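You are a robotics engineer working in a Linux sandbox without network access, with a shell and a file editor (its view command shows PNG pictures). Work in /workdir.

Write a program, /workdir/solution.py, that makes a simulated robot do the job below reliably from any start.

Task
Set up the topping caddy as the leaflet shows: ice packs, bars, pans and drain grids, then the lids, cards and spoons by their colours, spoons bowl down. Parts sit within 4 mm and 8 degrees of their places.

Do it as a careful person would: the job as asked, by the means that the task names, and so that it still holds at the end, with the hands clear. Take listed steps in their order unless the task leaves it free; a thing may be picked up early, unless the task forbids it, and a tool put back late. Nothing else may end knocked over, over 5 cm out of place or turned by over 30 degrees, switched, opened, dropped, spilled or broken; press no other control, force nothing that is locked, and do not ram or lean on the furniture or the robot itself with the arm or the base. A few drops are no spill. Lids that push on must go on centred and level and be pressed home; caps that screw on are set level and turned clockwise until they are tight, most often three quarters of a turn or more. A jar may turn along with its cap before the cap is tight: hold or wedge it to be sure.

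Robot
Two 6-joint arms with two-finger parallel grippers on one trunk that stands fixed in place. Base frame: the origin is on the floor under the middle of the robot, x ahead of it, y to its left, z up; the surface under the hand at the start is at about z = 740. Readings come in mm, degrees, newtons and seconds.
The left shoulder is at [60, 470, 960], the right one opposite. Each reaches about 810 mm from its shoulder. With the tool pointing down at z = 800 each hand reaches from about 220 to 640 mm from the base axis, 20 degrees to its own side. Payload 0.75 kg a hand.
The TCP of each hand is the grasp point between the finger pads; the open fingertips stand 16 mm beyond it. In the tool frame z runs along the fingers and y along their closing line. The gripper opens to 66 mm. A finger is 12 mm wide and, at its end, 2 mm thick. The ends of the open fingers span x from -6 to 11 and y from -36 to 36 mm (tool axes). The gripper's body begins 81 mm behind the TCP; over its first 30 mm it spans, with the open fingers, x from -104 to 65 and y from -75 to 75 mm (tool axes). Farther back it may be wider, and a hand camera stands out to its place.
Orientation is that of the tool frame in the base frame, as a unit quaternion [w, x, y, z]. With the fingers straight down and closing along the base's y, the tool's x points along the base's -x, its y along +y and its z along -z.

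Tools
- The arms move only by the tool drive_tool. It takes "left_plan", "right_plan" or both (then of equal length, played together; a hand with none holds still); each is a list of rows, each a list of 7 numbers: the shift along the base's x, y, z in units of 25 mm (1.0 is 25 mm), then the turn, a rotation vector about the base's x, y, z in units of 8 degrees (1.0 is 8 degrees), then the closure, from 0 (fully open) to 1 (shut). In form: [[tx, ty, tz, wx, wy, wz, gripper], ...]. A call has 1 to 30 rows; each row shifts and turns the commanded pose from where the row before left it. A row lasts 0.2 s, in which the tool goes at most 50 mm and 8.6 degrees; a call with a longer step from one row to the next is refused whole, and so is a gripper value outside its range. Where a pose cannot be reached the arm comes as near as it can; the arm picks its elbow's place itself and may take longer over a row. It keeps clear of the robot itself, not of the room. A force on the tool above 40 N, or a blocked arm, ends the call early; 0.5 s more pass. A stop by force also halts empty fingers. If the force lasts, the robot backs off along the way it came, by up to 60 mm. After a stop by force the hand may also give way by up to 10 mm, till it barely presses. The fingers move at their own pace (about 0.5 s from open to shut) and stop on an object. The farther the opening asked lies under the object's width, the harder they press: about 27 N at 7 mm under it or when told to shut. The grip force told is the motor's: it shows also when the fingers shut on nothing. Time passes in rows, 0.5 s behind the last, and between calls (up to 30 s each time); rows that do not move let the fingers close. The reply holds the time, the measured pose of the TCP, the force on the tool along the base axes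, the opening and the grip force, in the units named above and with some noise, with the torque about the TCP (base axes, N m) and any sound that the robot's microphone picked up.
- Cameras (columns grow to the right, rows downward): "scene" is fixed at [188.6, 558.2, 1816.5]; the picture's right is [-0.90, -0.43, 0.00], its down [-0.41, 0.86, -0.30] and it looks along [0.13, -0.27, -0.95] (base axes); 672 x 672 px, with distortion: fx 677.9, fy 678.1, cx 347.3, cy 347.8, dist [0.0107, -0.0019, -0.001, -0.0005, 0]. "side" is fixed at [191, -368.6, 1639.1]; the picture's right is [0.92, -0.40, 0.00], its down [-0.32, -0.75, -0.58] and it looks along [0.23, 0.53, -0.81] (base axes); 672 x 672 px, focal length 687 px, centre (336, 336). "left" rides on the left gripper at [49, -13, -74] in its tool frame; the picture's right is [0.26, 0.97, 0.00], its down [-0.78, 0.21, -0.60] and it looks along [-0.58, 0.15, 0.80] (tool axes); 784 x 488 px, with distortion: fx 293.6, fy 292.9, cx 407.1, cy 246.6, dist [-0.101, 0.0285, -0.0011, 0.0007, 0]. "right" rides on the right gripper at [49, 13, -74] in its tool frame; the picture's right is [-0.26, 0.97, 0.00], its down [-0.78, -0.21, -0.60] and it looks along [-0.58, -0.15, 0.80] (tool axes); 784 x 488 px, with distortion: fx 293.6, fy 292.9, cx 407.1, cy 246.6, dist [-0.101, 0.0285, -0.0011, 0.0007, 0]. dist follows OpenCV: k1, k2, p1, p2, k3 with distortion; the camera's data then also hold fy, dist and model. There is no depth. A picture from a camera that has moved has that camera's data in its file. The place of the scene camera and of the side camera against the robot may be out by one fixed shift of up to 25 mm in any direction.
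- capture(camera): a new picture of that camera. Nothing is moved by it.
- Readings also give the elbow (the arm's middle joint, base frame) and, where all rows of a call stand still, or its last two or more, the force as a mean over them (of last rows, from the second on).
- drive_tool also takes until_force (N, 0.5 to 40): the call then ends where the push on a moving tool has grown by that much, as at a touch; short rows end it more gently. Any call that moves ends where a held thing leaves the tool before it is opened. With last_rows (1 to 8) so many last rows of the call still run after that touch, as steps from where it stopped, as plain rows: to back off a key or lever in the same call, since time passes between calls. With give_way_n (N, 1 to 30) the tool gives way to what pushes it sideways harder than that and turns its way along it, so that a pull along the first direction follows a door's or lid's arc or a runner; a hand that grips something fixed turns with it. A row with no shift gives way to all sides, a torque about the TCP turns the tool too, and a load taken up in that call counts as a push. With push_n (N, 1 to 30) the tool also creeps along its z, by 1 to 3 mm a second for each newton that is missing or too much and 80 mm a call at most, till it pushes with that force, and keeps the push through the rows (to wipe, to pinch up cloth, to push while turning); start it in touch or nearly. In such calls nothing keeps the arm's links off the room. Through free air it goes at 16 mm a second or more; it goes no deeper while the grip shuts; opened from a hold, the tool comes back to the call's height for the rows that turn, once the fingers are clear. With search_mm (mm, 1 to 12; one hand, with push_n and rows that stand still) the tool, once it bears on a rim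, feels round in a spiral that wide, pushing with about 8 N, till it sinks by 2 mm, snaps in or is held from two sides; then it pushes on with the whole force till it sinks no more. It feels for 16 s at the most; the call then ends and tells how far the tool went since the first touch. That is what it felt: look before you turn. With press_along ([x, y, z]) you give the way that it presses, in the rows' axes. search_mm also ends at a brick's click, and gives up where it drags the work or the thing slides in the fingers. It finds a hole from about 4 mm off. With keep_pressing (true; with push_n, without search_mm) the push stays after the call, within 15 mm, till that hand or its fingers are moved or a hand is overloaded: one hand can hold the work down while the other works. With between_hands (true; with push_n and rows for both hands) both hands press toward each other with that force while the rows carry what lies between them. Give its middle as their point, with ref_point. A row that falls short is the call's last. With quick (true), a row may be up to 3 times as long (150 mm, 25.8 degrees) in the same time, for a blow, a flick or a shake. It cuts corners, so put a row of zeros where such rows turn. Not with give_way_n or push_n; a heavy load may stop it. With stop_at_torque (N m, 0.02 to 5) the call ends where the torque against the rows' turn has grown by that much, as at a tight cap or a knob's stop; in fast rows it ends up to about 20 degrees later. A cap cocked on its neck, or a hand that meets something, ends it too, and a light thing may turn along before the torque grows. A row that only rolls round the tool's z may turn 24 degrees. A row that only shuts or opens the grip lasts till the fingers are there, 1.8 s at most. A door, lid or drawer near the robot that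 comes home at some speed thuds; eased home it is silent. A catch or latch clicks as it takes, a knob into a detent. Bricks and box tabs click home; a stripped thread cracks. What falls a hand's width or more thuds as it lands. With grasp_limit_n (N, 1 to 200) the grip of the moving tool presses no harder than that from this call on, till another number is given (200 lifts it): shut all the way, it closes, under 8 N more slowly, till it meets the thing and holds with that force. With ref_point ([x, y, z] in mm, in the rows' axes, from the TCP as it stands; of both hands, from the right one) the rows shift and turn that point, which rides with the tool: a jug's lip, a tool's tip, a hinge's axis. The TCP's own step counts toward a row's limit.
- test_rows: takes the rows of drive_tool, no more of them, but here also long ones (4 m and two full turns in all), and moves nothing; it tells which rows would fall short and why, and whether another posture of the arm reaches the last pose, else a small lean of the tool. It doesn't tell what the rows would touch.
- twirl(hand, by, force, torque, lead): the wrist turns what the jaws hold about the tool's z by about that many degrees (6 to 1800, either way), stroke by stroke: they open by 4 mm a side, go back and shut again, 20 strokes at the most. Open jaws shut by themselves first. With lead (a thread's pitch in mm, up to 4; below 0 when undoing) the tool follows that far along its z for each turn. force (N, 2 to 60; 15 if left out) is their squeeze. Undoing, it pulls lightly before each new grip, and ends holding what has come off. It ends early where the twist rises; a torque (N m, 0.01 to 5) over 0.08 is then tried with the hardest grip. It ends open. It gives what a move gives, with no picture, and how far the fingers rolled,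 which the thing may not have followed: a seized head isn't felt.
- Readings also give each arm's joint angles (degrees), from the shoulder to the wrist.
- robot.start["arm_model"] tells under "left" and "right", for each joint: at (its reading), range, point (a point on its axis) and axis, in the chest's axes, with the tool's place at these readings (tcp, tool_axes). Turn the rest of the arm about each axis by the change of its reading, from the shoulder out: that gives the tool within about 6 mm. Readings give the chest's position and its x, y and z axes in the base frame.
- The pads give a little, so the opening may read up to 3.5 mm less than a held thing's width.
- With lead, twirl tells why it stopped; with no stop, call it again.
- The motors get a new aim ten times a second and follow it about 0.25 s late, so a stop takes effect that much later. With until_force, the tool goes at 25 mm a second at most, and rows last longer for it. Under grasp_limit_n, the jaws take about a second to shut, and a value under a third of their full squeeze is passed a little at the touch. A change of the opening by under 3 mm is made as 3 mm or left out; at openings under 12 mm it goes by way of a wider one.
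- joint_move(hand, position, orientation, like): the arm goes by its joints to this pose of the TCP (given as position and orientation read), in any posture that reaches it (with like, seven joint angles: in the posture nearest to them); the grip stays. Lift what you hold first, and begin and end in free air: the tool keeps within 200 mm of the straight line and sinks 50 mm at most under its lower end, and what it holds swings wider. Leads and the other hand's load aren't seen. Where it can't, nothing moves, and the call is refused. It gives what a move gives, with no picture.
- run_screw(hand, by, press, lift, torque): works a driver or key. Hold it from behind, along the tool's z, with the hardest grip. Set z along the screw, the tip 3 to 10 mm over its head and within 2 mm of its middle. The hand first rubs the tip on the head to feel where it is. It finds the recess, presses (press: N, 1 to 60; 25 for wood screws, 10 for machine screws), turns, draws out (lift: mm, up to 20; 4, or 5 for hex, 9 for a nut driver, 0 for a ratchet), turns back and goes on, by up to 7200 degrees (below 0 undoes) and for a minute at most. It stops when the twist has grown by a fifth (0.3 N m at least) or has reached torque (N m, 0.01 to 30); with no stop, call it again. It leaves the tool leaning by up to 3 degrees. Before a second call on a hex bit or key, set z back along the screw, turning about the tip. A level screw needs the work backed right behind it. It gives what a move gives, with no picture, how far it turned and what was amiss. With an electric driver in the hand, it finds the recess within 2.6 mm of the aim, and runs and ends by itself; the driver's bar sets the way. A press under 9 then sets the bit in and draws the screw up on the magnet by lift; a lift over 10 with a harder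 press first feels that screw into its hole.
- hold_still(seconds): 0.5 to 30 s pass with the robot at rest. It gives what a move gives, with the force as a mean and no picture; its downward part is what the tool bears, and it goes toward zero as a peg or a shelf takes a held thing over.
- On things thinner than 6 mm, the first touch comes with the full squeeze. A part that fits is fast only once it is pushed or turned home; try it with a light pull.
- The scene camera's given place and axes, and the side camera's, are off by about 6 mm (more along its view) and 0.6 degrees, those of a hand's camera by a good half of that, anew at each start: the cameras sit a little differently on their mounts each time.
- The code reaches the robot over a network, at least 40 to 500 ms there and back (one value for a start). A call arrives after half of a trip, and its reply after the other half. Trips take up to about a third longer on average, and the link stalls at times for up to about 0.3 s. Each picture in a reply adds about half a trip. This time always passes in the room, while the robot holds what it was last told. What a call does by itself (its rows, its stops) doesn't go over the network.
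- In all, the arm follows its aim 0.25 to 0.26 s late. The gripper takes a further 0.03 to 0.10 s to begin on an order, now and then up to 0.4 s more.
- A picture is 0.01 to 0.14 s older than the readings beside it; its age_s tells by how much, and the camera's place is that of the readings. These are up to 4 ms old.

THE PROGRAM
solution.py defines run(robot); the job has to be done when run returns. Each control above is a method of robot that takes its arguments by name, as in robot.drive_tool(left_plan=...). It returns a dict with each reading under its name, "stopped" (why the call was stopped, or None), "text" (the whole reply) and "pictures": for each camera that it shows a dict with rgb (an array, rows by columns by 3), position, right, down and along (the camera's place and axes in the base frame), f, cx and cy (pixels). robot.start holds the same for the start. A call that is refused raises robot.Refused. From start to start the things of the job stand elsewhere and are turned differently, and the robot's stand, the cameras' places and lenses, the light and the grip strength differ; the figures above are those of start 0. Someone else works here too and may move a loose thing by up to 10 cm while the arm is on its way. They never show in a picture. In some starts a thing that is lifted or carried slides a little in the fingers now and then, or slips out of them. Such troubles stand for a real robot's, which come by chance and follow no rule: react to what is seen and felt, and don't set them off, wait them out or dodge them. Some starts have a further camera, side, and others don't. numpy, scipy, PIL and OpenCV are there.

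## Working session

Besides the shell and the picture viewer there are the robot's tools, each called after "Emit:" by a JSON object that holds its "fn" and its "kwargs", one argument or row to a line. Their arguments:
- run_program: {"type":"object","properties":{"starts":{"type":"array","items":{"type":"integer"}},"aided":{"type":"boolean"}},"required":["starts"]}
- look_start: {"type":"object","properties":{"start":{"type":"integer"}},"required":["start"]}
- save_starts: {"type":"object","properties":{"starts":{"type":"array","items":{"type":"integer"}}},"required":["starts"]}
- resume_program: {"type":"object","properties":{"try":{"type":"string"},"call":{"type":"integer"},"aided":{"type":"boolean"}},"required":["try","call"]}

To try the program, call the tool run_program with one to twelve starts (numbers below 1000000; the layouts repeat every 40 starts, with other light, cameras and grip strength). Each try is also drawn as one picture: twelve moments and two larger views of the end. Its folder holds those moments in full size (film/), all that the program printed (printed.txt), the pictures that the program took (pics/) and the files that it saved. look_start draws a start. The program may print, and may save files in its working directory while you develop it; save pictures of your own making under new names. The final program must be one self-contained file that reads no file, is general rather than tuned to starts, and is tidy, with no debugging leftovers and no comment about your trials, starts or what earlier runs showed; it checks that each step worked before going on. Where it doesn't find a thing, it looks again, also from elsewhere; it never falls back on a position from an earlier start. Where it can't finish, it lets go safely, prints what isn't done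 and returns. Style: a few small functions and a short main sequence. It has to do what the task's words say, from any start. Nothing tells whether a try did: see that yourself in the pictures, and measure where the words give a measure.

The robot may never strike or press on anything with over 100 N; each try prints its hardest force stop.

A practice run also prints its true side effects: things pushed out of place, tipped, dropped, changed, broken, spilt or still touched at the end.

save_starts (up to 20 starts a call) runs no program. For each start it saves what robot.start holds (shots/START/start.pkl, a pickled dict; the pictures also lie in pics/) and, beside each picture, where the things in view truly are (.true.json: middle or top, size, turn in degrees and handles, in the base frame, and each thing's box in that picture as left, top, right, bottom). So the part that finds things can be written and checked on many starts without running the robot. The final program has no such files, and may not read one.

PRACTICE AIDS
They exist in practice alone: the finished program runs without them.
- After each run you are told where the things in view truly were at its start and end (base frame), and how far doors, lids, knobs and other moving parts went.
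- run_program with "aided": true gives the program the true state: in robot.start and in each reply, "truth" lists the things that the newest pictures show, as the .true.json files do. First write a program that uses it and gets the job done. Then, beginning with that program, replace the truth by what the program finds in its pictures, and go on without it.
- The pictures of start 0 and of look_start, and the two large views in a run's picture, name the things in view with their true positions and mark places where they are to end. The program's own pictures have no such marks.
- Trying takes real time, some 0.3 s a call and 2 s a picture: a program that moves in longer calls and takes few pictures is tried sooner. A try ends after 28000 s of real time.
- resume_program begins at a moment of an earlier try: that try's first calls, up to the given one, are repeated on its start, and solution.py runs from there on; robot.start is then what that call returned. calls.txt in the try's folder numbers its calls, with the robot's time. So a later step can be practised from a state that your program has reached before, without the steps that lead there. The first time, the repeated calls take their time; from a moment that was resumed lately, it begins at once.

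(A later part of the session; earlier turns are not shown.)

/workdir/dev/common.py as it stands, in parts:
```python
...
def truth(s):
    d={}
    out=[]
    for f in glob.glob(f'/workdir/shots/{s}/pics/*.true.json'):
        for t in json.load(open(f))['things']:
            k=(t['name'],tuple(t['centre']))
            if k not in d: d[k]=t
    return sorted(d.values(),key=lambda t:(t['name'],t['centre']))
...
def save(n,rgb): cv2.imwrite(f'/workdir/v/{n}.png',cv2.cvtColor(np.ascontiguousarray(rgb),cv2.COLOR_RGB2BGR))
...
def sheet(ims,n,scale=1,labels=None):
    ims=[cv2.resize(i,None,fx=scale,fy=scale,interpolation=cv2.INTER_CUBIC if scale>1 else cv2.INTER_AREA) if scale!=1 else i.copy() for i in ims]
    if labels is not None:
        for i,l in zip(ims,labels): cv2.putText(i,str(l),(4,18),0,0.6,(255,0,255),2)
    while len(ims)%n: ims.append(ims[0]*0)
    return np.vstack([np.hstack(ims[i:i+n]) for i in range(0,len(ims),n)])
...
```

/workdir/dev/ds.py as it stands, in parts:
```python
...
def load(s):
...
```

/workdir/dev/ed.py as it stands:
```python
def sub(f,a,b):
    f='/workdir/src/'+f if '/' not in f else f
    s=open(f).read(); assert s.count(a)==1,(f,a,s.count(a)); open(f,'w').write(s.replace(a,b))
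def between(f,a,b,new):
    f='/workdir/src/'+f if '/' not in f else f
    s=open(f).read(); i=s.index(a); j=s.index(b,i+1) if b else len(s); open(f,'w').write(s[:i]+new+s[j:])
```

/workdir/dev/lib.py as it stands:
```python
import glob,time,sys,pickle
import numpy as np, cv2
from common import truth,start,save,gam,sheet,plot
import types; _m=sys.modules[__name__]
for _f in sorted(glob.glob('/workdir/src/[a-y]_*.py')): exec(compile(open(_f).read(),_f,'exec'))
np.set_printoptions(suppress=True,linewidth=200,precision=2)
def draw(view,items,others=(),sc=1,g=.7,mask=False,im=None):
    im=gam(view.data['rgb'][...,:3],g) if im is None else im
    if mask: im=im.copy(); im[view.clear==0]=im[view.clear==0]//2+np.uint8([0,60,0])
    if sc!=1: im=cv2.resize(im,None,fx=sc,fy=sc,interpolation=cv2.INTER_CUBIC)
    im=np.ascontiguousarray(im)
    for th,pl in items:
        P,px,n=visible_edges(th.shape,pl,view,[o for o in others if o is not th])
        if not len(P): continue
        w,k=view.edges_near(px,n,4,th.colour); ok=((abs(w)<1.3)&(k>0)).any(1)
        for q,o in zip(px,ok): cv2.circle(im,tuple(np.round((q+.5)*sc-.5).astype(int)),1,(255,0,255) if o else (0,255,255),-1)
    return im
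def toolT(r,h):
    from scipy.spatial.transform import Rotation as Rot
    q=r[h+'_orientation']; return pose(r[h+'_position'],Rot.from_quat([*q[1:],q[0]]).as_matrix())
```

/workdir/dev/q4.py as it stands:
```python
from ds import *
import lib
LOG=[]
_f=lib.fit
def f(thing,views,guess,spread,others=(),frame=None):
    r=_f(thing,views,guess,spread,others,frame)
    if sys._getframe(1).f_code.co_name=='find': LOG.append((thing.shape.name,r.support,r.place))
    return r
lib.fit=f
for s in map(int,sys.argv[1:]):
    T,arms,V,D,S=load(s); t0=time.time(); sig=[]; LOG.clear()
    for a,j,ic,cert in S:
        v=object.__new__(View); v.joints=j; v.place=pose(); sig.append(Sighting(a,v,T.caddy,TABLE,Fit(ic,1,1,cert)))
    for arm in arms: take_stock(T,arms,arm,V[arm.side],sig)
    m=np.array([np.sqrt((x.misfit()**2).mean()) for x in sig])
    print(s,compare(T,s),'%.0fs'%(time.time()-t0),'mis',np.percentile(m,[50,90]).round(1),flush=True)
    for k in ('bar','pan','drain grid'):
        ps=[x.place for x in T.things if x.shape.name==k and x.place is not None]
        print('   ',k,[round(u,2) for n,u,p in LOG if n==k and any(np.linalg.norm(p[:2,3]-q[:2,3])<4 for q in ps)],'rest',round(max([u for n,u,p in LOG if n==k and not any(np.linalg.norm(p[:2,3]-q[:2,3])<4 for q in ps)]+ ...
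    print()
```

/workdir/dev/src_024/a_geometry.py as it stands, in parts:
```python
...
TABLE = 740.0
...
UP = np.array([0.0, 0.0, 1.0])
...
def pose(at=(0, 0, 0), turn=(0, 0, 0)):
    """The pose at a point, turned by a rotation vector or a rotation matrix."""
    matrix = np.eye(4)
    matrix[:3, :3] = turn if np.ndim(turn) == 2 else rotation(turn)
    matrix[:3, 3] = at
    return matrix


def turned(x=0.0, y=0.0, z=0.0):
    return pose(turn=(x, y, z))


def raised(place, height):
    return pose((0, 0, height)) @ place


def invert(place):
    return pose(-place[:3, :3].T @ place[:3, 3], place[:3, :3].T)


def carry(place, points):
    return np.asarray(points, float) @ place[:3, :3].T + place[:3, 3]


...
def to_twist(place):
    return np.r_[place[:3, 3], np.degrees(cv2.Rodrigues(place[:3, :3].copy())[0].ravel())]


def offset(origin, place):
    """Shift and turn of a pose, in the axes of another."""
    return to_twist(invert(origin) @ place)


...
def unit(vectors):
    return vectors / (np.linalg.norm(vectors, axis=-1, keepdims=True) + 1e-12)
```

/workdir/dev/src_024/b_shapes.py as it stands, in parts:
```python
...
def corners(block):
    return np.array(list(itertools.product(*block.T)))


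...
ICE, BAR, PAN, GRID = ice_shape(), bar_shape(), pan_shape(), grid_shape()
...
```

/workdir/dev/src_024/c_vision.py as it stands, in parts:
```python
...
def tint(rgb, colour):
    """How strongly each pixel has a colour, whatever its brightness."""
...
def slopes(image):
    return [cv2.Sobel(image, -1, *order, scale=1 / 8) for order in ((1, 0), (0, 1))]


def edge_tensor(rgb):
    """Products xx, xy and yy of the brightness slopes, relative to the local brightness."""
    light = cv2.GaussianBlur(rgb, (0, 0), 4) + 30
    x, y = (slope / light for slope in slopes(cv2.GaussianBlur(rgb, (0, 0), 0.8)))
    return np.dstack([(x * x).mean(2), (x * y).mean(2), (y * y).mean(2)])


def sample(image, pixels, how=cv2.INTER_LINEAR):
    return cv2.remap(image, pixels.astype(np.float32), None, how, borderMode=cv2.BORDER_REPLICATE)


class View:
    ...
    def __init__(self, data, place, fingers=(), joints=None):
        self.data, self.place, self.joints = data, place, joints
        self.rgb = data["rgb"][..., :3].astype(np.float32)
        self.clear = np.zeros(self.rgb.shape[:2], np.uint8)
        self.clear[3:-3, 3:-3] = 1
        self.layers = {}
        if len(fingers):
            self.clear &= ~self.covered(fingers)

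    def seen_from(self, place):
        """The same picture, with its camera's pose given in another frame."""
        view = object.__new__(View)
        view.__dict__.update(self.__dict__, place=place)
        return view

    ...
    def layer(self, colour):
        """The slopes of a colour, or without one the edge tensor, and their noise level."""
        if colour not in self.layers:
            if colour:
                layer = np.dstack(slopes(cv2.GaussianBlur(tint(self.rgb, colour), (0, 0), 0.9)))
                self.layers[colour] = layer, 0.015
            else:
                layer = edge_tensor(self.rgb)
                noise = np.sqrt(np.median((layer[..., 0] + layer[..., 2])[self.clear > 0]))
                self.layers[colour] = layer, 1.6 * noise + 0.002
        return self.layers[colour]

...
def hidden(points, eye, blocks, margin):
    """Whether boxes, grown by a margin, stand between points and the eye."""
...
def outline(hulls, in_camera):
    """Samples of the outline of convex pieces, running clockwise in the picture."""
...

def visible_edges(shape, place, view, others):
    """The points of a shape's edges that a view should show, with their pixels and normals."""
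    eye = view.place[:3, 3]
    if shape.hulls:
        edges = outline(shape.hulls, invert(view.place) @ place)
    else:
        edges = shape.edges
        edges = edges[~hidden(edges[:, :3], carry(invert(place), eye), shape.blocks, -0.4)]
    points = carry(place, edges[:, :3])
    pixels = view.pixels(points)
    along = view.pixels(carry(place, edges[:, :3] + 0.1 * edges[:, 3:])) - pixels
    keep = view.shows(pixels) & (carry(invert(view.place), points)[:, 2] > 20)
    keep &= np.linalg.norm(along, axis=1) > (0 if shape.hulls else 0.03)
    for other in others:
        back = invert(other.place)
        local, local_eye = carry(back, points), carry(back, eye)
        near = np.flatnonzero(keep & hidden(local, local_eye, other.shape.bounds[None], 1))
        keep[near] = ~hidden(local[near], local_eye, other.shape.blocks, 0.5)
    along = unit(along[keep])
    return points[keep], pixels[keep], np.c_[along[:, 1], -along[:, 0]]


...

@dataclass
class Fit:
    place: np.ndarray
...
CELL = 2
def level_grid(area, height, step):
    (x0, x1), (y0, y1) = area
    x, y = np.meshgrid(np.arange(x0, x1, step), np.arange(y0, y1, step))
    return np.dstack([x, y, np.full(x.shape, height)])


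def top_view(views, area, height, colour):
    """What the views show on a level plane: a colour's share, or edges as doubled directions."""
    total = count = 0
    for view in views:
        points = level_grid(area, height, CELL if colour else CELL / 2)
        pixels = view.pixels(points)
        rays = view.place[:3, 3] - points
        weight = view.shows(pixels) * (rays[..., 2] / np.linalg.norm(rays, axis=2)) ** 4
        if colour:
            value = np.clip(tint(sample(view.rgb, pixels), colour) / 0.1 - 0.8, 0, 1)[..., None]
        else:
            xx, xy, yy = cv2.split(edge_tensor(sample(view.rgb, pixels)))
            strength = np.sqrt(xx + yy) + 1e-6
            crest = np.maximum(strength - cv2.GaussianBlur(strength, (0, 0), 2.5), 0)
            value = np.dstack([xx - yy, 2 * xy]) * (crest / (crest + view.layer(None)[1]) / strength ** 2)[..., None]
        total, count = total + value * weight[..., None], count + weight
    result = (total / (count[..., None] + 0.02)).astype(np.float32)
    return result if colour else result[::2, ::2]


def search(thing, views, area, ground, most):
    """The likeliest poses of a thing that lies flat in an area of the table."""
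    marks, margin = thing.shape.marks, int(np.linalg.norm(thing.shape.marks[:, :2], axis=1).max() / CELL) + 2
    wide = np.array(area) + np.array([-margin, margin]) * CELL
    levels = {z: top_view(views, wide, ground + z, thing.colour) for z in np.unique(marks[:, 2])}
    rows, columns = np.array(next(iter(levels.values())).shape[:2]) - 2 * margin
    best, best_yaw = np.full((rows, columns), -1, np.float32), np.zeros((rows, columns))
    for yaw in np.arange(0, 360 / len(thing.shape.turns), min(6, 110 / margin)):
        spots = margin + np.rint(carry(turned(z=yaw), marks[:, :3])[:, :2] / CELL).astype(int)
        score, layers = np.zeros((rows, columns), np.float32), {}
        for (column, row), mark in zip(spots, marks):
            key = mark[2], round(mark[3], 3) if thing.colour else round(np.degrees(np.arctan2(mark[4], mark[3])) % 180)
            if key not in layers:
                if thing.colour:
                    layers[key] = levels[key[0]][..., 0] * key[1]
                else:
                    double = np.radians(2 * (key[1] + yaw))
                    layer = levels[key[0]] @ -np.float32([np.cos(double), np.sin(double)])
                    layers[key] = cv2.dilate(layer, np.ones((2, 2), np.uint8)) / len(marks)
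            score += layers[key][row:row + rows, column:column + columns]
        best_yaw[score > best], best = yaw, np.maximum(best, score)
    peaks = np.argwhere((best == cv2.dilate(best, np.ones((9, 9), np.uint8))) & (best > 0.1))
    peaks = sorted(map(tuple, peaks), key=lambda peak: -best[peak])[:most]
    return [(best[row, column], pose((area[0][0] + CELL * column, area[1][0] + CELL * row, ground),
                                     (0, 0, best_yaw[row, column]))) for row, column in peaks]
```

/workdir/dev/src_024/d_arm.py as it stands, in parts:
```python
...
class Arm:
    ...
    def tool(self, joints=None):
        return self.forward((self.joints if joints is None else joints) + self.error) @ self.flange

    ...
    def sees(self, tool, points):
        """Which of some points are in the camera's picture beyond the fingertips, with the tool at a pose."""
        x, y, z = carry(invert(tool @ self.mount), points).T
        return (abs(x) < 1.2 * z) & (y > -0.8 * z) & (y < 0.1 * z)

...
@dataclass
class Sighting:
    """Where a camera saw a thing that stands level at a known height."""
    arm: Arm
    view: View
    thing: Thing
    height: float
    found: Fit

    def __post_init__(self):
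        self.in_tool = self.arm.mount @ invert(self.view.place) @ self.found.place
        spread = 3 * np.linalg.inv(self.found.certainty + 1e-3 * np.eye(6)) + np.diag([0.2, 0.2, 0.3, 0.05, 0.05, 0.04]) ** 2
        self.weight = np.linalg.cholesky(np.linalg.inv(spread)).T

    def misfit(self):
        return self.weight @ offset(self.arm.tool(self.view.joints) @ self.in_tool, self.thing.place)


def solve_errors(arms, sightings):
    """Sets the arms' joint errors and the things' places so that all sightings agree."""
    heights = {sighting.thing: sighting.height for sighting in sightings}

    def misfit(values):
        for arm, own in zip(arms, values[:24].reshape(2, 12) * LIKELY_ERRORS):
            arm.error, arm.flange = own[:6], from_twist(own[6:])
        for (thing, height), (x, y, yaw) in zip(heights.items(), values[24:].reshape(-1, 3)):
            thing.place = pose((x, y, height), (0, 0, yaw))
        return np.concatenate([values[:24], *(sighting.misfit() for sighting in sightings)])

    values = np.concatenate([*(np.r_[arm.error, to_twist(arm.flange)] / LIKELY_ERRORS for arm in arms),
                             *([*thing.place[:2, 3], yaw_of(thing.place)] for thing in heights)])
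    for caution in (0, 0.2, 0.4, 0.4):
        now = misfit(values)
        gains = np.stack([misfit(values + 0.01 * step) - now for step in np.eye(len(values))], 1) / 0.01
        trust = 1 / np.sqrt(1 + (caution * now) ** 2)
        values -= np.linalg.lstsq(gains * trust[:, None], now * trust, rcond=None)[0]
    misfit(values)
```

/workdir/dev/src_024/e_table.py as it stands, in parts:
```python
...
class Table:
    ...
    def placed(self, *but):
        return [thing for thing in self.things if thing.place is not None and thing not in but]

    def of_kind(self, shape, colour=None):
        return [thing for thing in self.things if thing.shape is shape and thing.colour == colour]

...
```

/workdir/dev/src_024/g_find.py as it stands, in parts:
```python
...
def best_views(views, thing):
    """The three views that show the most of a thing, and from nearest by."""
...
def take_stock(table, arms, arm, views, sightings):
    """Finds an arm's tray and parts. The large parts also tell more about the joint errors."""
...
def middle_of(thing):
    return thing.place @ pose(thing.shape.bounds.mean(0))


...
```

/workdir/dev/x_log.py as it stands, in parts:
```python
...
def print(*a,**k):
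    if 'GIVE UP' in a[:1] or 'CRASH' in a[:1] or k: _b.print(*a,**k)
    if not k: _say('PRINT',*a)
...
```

```bash
cd /workdir/dev; cp -r ../src src_024b; cat > e1.py <<'EOF'
from ed import *
f='c_vision.py'
sub(f,'''        self.rgb = data["rgb"][..., :3].astype(np.float32)
''','''        self.rgb = np.ascontiguousarray(data["rgb"][..., :3])
''')
sub(f,'''        if colour not in self.layers:
            if colour:
                layer = np.dstack(slopes(cv2.GaussianBlur(tint(self.rgb, colour), (0, 0), 0.9)))
                self.layers[colour] = layer, 0.015
            else:
                layer = edge_tensor(self.rgb)
''','''        if colour not in self.layers:
            self.layers.clear()
            if colour:
                layer = np.dstack(slopes(cv2.GaussianBlur(tint(np.float32(self.rgb), colour), (0, 0), 0.9)))
                self.layers[colour] = layer, 0.015
            else:
                layer = edge_tensor(np.float32(self.rgb))
''')
sub(f,'''def visible_edges(shape, place, view, others):
    """The points of a shape's edges that a view should show, with their pixels and normals."""
    eye = view.place[:3, 3]
    if shape.hulls:
        edges = outline(shape.hulls, invert(view.place) @ place)
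    else:
        edges = shape.edges
        edges = edges[~hidden(edges[:, :3], carry(invert(place), eye), shape.blocks, -0.4)]
    points''','''def facing_edges(shape, in_camera):
    """The samples of a shape's edges that a camera sees."""
    if shape.hulls:
        return outline(shape.hulls, in_camera)
    return shape.edges[~hidden(shape.edges[:, :3], invert(in_camera)[:3, 3], shape.blocks, -0.4)]


def visible_edges(shape, place, view, others):
    """The points of a shape's edges that a view should show, with their pixels and normals."""
    eye, edges = view.place[:3, 3], facing_edges(shape, invert(view.place) @ place)
    points''')
between(f,'def top_view','def search','''def level_pixels(view, area, height, step):
    """The pixels of a level grid of points, and how steeply the view shows each."""
    points = level_grid(np.array(area) + (0, 8 * step), height, 8 * step)
    coarse = np.dstack([view.pixels(points), unit(view.place[:3, 3] - points)[..., 2]])
    fine = cv2.warpAffine(np.float32(coarse), 8 * np.eye(2, 3), [int(side // step) for side in np.ptp(area, 1)])
    return fine[..., :2], fine[..., 2] * sample(view.clear, fine[..., :2], cv2.INTER_NEAREST)


def top_view(views, area, height, colour):
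    """What the views show on a level plane: a colour's share, or edges as doubled directions."""
    total = count = 0
    for view in views:
        pixels, steepness = level_pixels(view, area, height, CELL if colour else CELL / 2)
        rgb, weight = sample(np.float32(view.rgb), pixels), steepness[..., None] ** 4
        if colour:
            value = np.clip(tint(rgb, colour) / 0.1 - 0.8, 0, 1)[..., None]
        else:
            xx, xy, yy = cv2.split(edge_tensor(rgb))
            strength = np.sqrt(xx + yy) + 1e-6
            crest = np.maximum(strength - cv2.GaussianBlur(strength, (0, 0), 2.5), 0)
            value = np.dstack([xx - yy, 2 * xy]) * (crest / (crest + view.layer(None)[1]) / strength ** 2)[..., None]
        total, count = total + value * weight, count + weight
    result = np.float32(total / (count + 0.02))
    return result if colour else result[::2, ::2]


''')
open('/workdir/src/'+f,'a').write('''

# ---------------------------------------------------------------- searching for a thing that lies anyhow

VOXEL = 4


def directions(steps):
    """Unit vectors all round: through a grid on the faces of a cube."""
    grid = np.array(list(itertools.product(range(-steps, steps + 1), repeat=3)))
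    return unit(grid[abs(grid).max(1) == steps])


EDGE_WAYS = directions(2)[:49]


def edge_planes(view, colour):
    """The rows and columns of a view's edges, and the normals of the planes through them and the eye."""
    layer, noise = view.layer(colour)
    if colour:
        strength, angle = np.hypot(layer[..., 0], layer[..., 1]), np.arctan2(layer[..., 1], layer[..., 0])
    else:
        xx, xy, yy = cv2.split(layer)
        strength, angle = np.sqrt(xx + yy), np.arctan2(2 * xy, xx - yy) / 2
    is_edge = (strength > 1.3 * noise) & (strength > 1.2 * cv2.GaussianBlur(strength, (0, 0), 2.5))
    rows, columns = np.nonzero(cv2.morphologyEx(is_edge * view.clear, cv2.MORPH_OPEN, np.ones((2, 2))))
    x, y = np.cos(angle[rows, columns]), np.sin(angle[rows, columns])
    z = (x * (view.data["cx"] - columns) + y * (view.data["cy"] - rows)) / view.data["f"]
    return rows, columns, unit(np.c_[x, y, z]) @ view.place[:3, :3].T


def edge_volumes(views, area, heights, colour):
    """For each way that an edge may run: in what percentage of the views one passes each voxel."""
    grids = [[np.vstack(part) for part in zip(*(level_pixels(view, area, z, VOXEL) for z in heights))] for view in views]
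    shown = sum(steepness > 0 for _, steepness in grids)
    planes, volumes = [edge_planes(view, colour) for view in views], []
    for way in EDGE_WAYS:
        total = 0
        for view, (rows, columns, normals), (pixels, _) in zip(views, planes, grids):
            blank, along = np.ones_like(view.clear), abs(normals @ way) < 0.27
            blank[rows[along], columns[along]] = 0
            total += sample(np.maximum(1 - cv2.distanceTransform(blank, cv2.DIST_L2, 3) / 7, 0), pixels)
        volumes.append(np.uint8(100 * total / np.clip(shown + 1, 3, len(views))).reshape(len(heights), -1, shown.shape[1]))
    return volumes


def lying(shape, up):
    """A shape with one of its directions turned up, its middle over the origin and its foot on it."""
    axis = np.cross(up, UP) + (1e-6, 0, 0)
    place = pose(turn=unit(axis) * np.degrees(np.arccos(up[2]))) @ pose(-shape.bounds.mean(0))
    return raised(place, -min(carry(place, corners(block))[:, 2].min() for block in shape.blocks))


def search_anyhow(thing, views, area, highest):
    """For each way up that a thing may lie, its likeliest pose in an area; the best come first."""
    shape, found = thing.shape, []
    margin, floors = int(np.linalg.norm(np.ptp(shape.bounds, 0)) / 2 / VOXEL) + 1, int((highest - TABLE) / VOXEL) + 1
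    wide = np.array(area) + np.array([-margin, margin]) * VOXEL
    volumes = edge_volumes(views, wide, TABLE + VOXEL * np.arange(floors + 2 * margin), thing.colour)
    rows, columns = np.array(volumes[0].shape[1:]) - 2 * margin
    eyes = [turned(z=yaw) @ turned(y=155) @ pose((0, 0, -250)) for yaw in (0, 90, 180, 270)]
    for up in (up for up in directions(3) if up[1] >= 0 or 180 not in shape.turns):
        place, options = lying(shape, up), []
        marks = np.vstack([facing_edges(shape, invert(eye) @ place) for eye in eyes])
        marks = marks[np.linspace(0, len(marks) - 1, 70).astype(int)]
        for turn in (turned(z=yaw) @ place for yaw in range(0, 360, 10)):
            spots = np.rint(carry(turn, marks[:, :3]) / VOXEL).astype(int) + (margin, margin, 0)
            score = np.zeros((floors, rows, columns), np.uint16)
            for (x, y, z), way in zip(np.maximum(spots, 0), abs(marks[:, 3:] @ turn[:3, :3].T @ EDGE_WAYS.T).argmax(1)):
                score += volumes[way][z:z + floors, y:y + rows, x:x + columns]
            spot = VOXEL * np.array(np.unravel_index(score.argmax(), score.shape)[::-1]) + (area[0][0], area[1][0], TABLE)
            options.append((int(score.max()), pose(spot) @ turn))
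        found += sorted(options, key=lambda option: -option[0])[:3]
    return sorted(found, key=lambda option: -option[0])
''')
f='d_arm.py'
sub(f,'''    view: View
    thing: Thing
    height: float
    found: Fit

    def __post_init__(self):
        self.in_tool = self.arm.mount @ invert(self.view.place) @ self.found.place
        spread = 3 * np.linalg.inv(self.found.certainty + 1e-3 * np.eye(6))''','''XXX''')
between(f,'@dataclass\nclass Sighting','def solve_errors','''class Sighting:
    """Where a camera saw a thing that stands level at a known height."""

    def __init__(self, arm, view, thing, height, found):
        self.arm, self.joints, self.thing, self.height = arm, view.joints, thing, height
        self.in_tool = arm.mount @ invert(view.place) @ found.place
        spread = 3 * np.linalg.inv(found.certainty + 1e-3 * np.eye(6)) + np.diag([0.2, 0.2, 0.3, 0.05, 0.05, 0.04]) ** 2
        self.weight = np.linalg.cholesky(np.linalg.inv(spread)).T

    def misfit(self):
        return self.weight @ offset(self.arm.tool(self.joints) @ self.in_tool, self.thing.place)


''')
EOF
python e1.py; cat ds.py; (time timeout 500 python q4.py 0 4 9) 2>&1 | cut -c1-400
```

```text
"""offline data sets: load(start) -> table, arms, views by side, truth"""
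from lib import *
from worlds import world
cv2.setNumThreads(1)
class R: pass
def load(s):
    d=glob.glob(f'/workdir/runs/01[78]_start{s}')[0]; D=pickle.load(open(d+'/data.pkl','rb'))
    P=sorted([f for f in glob.glob(d+'/pics/*.png') if '/000_' not in f],key=lambda f:int(f.split('/')[-1].split('_')[0]))
    r=R(); r.start=D['start']; arms=[Arm(r,h) for h in('left','right')]; T=Table(); T.caddy.place=D['caddy']
    for a,(e,f) in zip(arms,D['errors']): a.error,a.flange=e,f
    A={a.side:a for a in arms}; V={'left':[],'right':[]}
    for v in D['views']:
        a=A[v['side']]; a.mount=v['mount']
        if v['stage']!='survey': continue
        a.joints,a.gap=v['joints'],v['gap']; V[a.side].append(a.view(dict(v['data'],rgb=cv2.imread(P[v['n']-1])[...,::-1].copy())))
        V[a.side][-1].joints=v['joints']
    return T,arms,V,D,[(A[h],*x) for h,*x in D['sightings']]
def compare(T,s):
    W,_=world(s%40); out=[]
    for sh in(TRAY,ICE,BAR,PAN,GRID,LID,CARD,SPOON):
        es=[]
        for t in [t for t in W.things if t.shape is sh]:
            c=[x for x in T.things if x.shape is sh and x.place is not None and (x.colour==t.colour)]
            es.append(min([middle_of(x)[:3,3]-middle_of(t)[:3,3] for x in c],key=np.linalg.norm,default=np.full(3,99.)))
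        es=np.array(es); out.append('%s %.0f/%.0f'%(sh.name[:4],np.linalg.norm(es[:,:2],axis=1).max(),es[abs(es[:,2]).argmax(),2]))
    return ' '.join(out)+' cad %s'%(T.caddy.place-W.caddy.place)[:2,3].round(1)
Traceback (most recent call last):
  File "/workdir/dev/q4.py", line 11, in <module>
    T,arms,V,D,S=load(s); t0=time.time(); sig=[]; LOG.clear()
                 ~~~~^^^
  File "/workdir/dev/ds.py", line 7, in load
    d=glob.glob(f'/workdir/runs/01[78]_start{s}')[0]; D=pickle.load(open(d+'/data.pkl','rb'))
      ~~~~~~~~~~~~~~~~~~~~~~~~~~~~~~~~~~~~~~~~~~~^^^
IndexError: list index out of range

real	0m1.267s
user	0m0.842s
sys	0m0.155s
```

```bash
cd /workdir/dev; ls -d ../runs/01[78]* | xargs -n1 basename | tr '\n' ' '; ls -d ../runs/01[78]* | wc -l
```

```text
017_start40 017_start41 017_start42 017_start43 017_start44 017_start45 017_start46 017_start47 017_start48 017_start49 017_start50 017_start51 018_start53 018_start54 018_start57 018_start58 018_start61 018_start65 018_start69 018_start75 20
```

```bash
cd /workdir/dev; (/usr/bin/time -v timeout 500 python q4.py 40 44 49) 2>&1 | grep -vE "^\s+(Page|Swaps|File|Socket|Signals|Average|Major|Minor|Vol|Invol|Exit|Command|Percent|System)" | cut -c1-300
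```

```text
bash: line 253: /usr/bin/time: No such file or directory
```

```bash
cd /workdir/dev; echo "import resource; print('maxrss MB',resource.getrusage(0).ru_maxrss/1024)" >> q4.py; (timeout 500 python q4.py 40 44 49) 2>&1 | cut -c1-300
```

```text
40 tray 5/0 ice  7/0 bar 34/-1 pan 4/0 drai 8/0 lid 4/0 card 4/4 spoo 9/3 cad [-3.6 -3.3] 17s mis [0.8 1.7]
    bar [np.float64(0.83), np.float64(0.82), np.float64(0.84)] rest 0.95    pan [np.float64(0.82), np.float64(0.65), np.float64(0.77)] rest 0.51    drain grid [np.float64(0.84), np.float64(0.8), np.float64(0.87)] rest 0.71
44 tray 15/0 ice  8/0 bar 6/-0 pan 5/0 drai 5/0 lid 7/0 card 4/-2 spoo 7/4 cad [2.2 4.4] 17s mis [0.6 1.5]
    bar [np.float64(0.7), np.float64(0.64), np.float64(0.83)] rest 0.94    pan [np.float64(0.74), np.float64(0.76), np.float64(0.73)] rest 0.44    drain grid [np.float64(0.92), np.float64(0.92), np.float64(0.91)] rest 0.66
49 tray 9/0 ice  6/0 bar 7/0 pan 6/0 drai 6/0 lid 7/-0 card 8/2 spoo 7/3 cad [ 4.6 -4.6] 17s mis [0.6 1.3]
    bar [np.float64(0.71), np.float64(0.65), np.float64(0.66)] rest 0.67    pan [np.float64(0.73), np.float64(0.85), np.float64(0.74)] rest 0.62    drain grid [np.float64(0.77), np.float64(0.94), np.float64(0.84)] rest 0.73
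maxrss MB 299.453125
```

```bash
cd /workdir/dev; sed -i "s#glob.glob('/workdir/src/\[a-y\]_\*.py')#glob.glob(__import__('os').environ.get('SRC','/workdir/src')+'/[a-y]_*.py')#" lib.py; sed -i 's/\[round(u,2) for n/[round(float(u),2) for n/' q4.py; A="40 41 42 43 45 46 47 48 50 51 53 54 57 58 61 65 69 75"; (SRC=/workdir/dev/src_024b timeout 560 python q4.py $A > /tmp/old.txt 2>&1 &) ; timeout 560 python q4.py $A > /tmp/new.txt 2>&1; sleep 60; paste -d'\n' <(grep -E "^[0-9m]" /tmp/old.txt | cut -c1-100) <(grep -E "^[0-9m]" /tmp/new.txt| cut -c1-100)
```

```text
40 tray 5/0 ice  7/0 bar 34/-1 pan 4/0 drai 8/0 lid 4/0 card 4/4 spoo 9/3 cad [-3.6 -3.3] 22s mis [0
40 tray 5/0 ice  7/0 bar 34/-1 pan 4/0 drai 8/0 lid 4/0 card 4/4 spoo 9/3 cad [-3.6 -3.3] 21s mis [0
41 tray 5/0 ice  7/0 bar 39/-5 pan 5/0 drai 8/0 lid 6/0 card 5/4 spoo 8/1 cad [-5.6 -1.5] 22s mis [0
41 tray 5/0 ice  7/0 bar 39/-5 pan 5/0 drai 8/0 lid 6/0 card 5/4 spoo 8/1 cad [-5.6 -1.5] 22s mis [0
42 tray 12/0 ice  3/0 bar 3/0 pan 5/0 drai 5/0 lid 6/0 card 8/-1 spoo 4/4 cad [ 2.9 -2.3] 23s mis [0
42 tray 12/0 ice  3/0 bar 3/0 pan 5/0 drai 5/0 lid 6/0 card 8/-1 spoo 4/4 cad [ 2.9 -2.3] 21s mis [0
43 tray 15/0 ice  7/0 bar 6/-1 pan 8/0 drai 7/0 lid 9/0 card 9/-2 spoo 7/3 cad [ 6.7 -0.6] 22s mis [
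43 tray 15/0 ice  7/0 bar 8/-1 pan 8/0 drai 7/0 lid 9/0 card 9/-2 spoo 7/3 cad [ 6.7 -0.6] 22s mis [
45 tray 12/0 ice  4/0 bar 3/-4 pan 1/0 drai 3/0 lid 2/0 card 2/4 spoo 3/4 cad [4.2 1.5] 23s mis [0.5
45 tray 12/0 ice  4/0 bar 2/-0 pan 1/0 drai 3/0 lid 2/0 card 2/4 spoo 3/4 cad [4.2 1.5] 22s mis [0.5
46 tray 8/0 ice  3/0 bar 3/0 pan 3/0 drai 4/0 lid 4/0 card 4/-1 spoo 4/2 cad [ 0.2 -2.4] 23s mis [0.
46 tray 8/0 ice  3/0 bar 3/0 pan 3/0 drai 4/0 lid 4/0 card 4/-1 spoo 4/2 cad [ 0.2 -2.4] 21s mis [0.
47 tray 5/0 ice  5/0 bar 5/0 pan 4/0 drai 8/0 lid 4/0 card 2/1 spoo 6/2 cad [-2.1 -2.7] 23s mis [0.5
47 tray 5/0 ice  5/0 bar 5/0 pan 4/0 drai 8/0 lid 4/0 card 2/1 spoo 6/2 cad [-2.1 -2.7] 22s mis [0.5
48 tray 7/0 ice  1/0 bar 1/1 pan 1/0 drai 4/0 lid 1/0 card 1/-2 spoo 2/4 cad [ 0.1 -0.2] 22s mis [0.
48 tray 7/0 ice  1/0 bar 1/1 pan 1/0 drai 4/0 lid 1/0 card 1/-2 spoo 2/4 cad [ 0.1 -0.2] 21s mis [0.
50 tray 17/0 ice  10/0 bar 8/0 pan 12/0 drai 7/0 lid 14/0 card 17/-2 spoo 10/3 cad [-2.2  9.1] 22s m
50 tray 17/0 ice  10/0 bar 8/0 pan 12/0 drai 7/0 lid 14/0 card 17/-2 spoo 10/3 cad [-2.2  9.1] 21s m
51 tray 10/0 ice  5/0 bar 4/-1 pan 4/0 drai 4/0 lid 4/0 card 2/-2 spoo 4/5 cad [2.3 4. ] 22s mis [0.
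51 tray 10/0 ice  5/0 bar 4/-1 pan 4/0 drai 4/0 lid 4/0 card 2/-2 spoo 4/5 cad [2.3 4. ] 22s mis [0.
53 tray 12/0 ice  4/0 bar 4/1 pan 4/0 drai 4/0 lid 4/0 card 5/3 spoo 4/3 cad [ 2.9 -0.5] 20s mis [0.
53 tray 12/0 ice  4/0 bar 4/1 pan 4/0 drai 4/0 lid 4/0 card 5/3 spoo 4/3 cad [ 2.9 -0.5] 20s mis [0.
54 tray 11/0 ice  3/0 bar 2/1 pan 4/0 drai 19/0 lid 5/0 card 6/-1 spoo 2/3 cad [0.7 1.8] 21s mis [0.
54 tray 11/0 ice  3/0 bar 2/1 pan 3/0 drai 20/0 lid 5/0 card 6/-0 spoo 2/3 cad [0.8 1.8] 20s mis [0.
57 tray 16/0 ice  7/0 bar 78/3 pan 5/0 drai 6/0 lid 5/0 card 6/-1 spoo 7/3 cad [3.5 3.8] 20s mis [0.
57 tray 16/0 ice  7/0 bar 7/-10 pan 5/0 drai 6/0 lid 5/0 card 6/-1 spoo 7/3 cad [3.5 3.8] 20s mis [0
58 tray 3/0 ice  11/0 bar 13/-7 pan 7/0 drai 12/0 lid 8/0 card 6/-2 spoo 12/3 cad [-8.7 -2.7] 20s mi
58 tray 3/0 ice  11/0 bar 13/-3 pan 7/0 drai 12/0 lid 8/0 card 6/-2 spoo 12/3 cad [-8.7 -2.7] 19s mi
61 tray 10/0 ice  5/0 bar 62/9 pan 6/0 drai 7/0 lid 6/0 card 6/-1 spoo 6/2 cad [ 1.8 -3.6] 21s mis [
61 tray 10/0 ice  5/0 bar 62/9 pan 6/0 drai 7/0 lid 6/0 card 6/-1 spoo 6/2 cad [ 1.9 -3.6] 20s mis [
65 tray 9/0 ice  2/0 bar 17/-2 pan 3/0 drai 1/0 lid 3/0 card 3/-1 spoo 2/2 cad [0.5 1.5] 19s mis [0.
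65 tray 9/0 ice  2/0 bar 17/-2 pan 3/0 drai 1/0 lid 3/0 card 3/-3 spoo 2/2 cad [0.5 1.5] 19s mis [0.
69 tray 2/0 ice  6/0 bar 7/-1 pan 6/0 drai 8/0 lid 7/0 card 7/-2 spoo 7/2 cad [-7.4 -1.3] 20s mis [0
69 tray 2/0 ice  6/0 bar 8/-3 pan 6/0 drai 8/0 lid 7/0 card 7/-2 spoo 7/2 cad [-7.4 -1.3] 19s mis [0
75 tray 11/0 ice  3/0 bar 2/1 pan 5/0 drai 3/-2 lid 5/0 card 6/-1 spoo 3/4 cad [4.2 0.1] 17s mis [0.
75 tray 11/0 ice  3/0 bar 2/1 pan 5/0 drai 3/-2 lid 5/0 card 6/-1 spoo 3/4 cad [4.2 0.1] 18s mis [0.
maxrss MB 569.2421875
maxrss MB 321.23046875
```

```bash
cd /workdir/dev; cat > q5.py <<'EOF'
from ds import *
import lib
ims=[]
for s in map(int,sys.argv[1:]):
    T,arms,V,D,S=load(s); sig=[]
    for a,j,ic,cert in S:
        v=object.__new__(View); v.joints=j; v.place=pose(); sig.append(Sighting(a,v,T.caddy,TABLE,Fit(ic,1,1,cert)))
    take_stock(T,arms,arms[1],V['right'],sig); a=arms[1]
    vs=[v.seen_from(a.tool(v.joints)@a.mount) for v in V['right']]; bars=T.of_kind(BAR)
    print(s,len(vs),[to_twist(middle_of(b)) for b in bars],[(t['centre'],t['yaw'],t['tilt']) for t in truth(s%40) if 'pan bar' in t['name']])
    ims.append(draw(best_views(vs,bars[0])[-1],[(b,b.place) for b in bars],T.placed()))
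save('a',sheet(ims,2))
EOF
timeout 300 python q5.py 40 41 61 65
```

```text
40 8 [array([256.49,  63.33, 758.28,  -0.05,   5.58,  -0.19]), array([ 356.13, -141.04,  755.5 ,    0.79,   -1.57,   89.57])] [([362.0, -174.0, 756.0], -90.0, 0), ([362.0, -138.0, 756.0], -90.0, 0)]Traceback (most recent call last):
  File "/workdir/dev/q5.py", line 10, in <module>
    print(s,len(vs),[to_twist(middle_of(b)) for b in bars],[(t['centre'],t['yaw'],t['tilt']) for t in truth(s%40) if 'pan bar' in t['name']])
                              ~~~~~~~~~^^^
  File "/workdir/src/g_find.py", line 154, in middle_of
    return thing.place @ pose(thing.shape.bounds.mean(0))
           ~~~~~~~~~~~~^~~~~~~~~~~~~~~~~~~~~~~~~~~~~~~~~~
ValueError: matmul: Input operand 0 does not have enough dimensions (has 0, gufunc core with signature (n?,k),(k,m?)->(n?,m?) requires 1)
```

View /workdir/v/a.png

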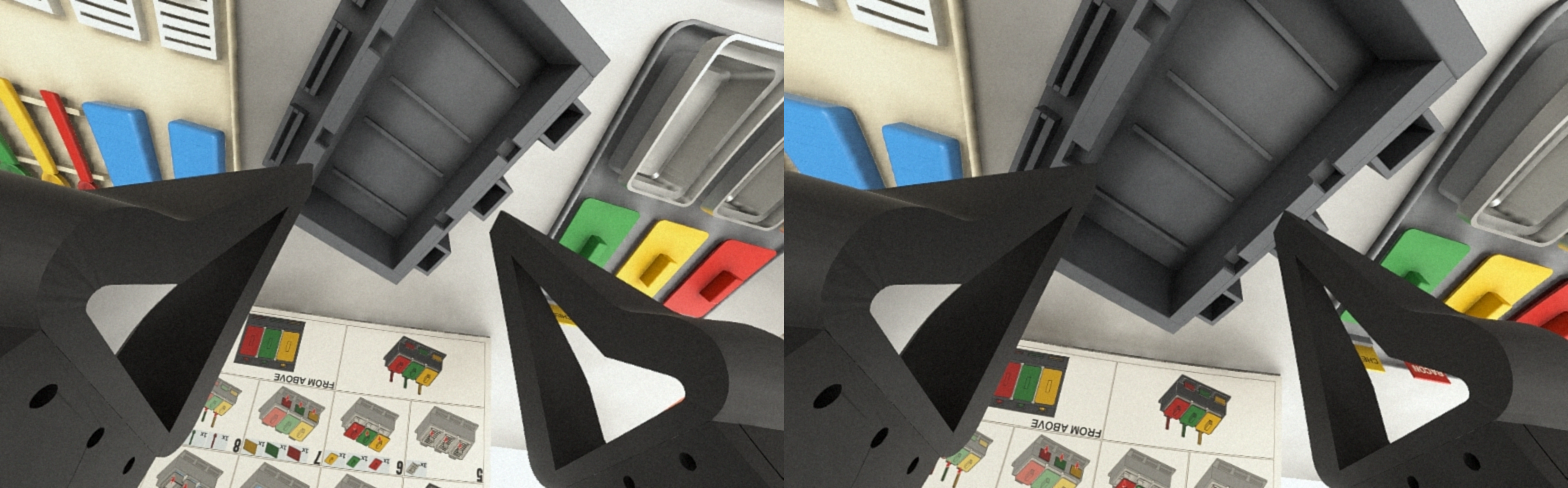

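```bash
cd /workdir/dev; sed -i 's/bars=T.of_kind(BAR)/bars=[b for b in T.of_kind(BAR) if b.place is not None]/' q5.py; timeout 300 python q5.py 40 41 61 65
```

```text
40 8 [array([256.49,  63.33, 758.28,  -0.05,   5.58,  -0.19]), array([ 356.13, -141.04,  755.5 ,    0.79,   -1.57,   89.57])] [([362.0, -174.0, 756.0], -90.0, 0), ([362.0, -138.0, 756.0], -90.0, 0)]
41 8 [array([ 361.98, -291.91,  750.84,   -5.99,   -0.75,   90.46])] [([369.0, -290.0, 756.0], -90.0, 0), ([369.0, -254.0, 756.0], -90.0, 0)]
61 6 [array([ 414.13, -284.61,  755.38,   -1.26,    1.61,   84.66]), array([ 410.93, -349.87,  750.24,    0.91,    7.2 ,   84.47])] [([414.0, -347.0, 746.0], -94.0, 90), ([415.0, -280.0, 756.0], -95.0, 0)]
65 6 [array([ 455.22, -243.86,  753.64,   -2.99,   -1.44,   94.67]), array([ 418.92, -294.94,  755.58,    4.76,   -3.39,  106.77])] [([419.0, -295.0, 757.0], -75.0, 3), ([473.0, -243.0, 756.0], -86.0, 0)]
```

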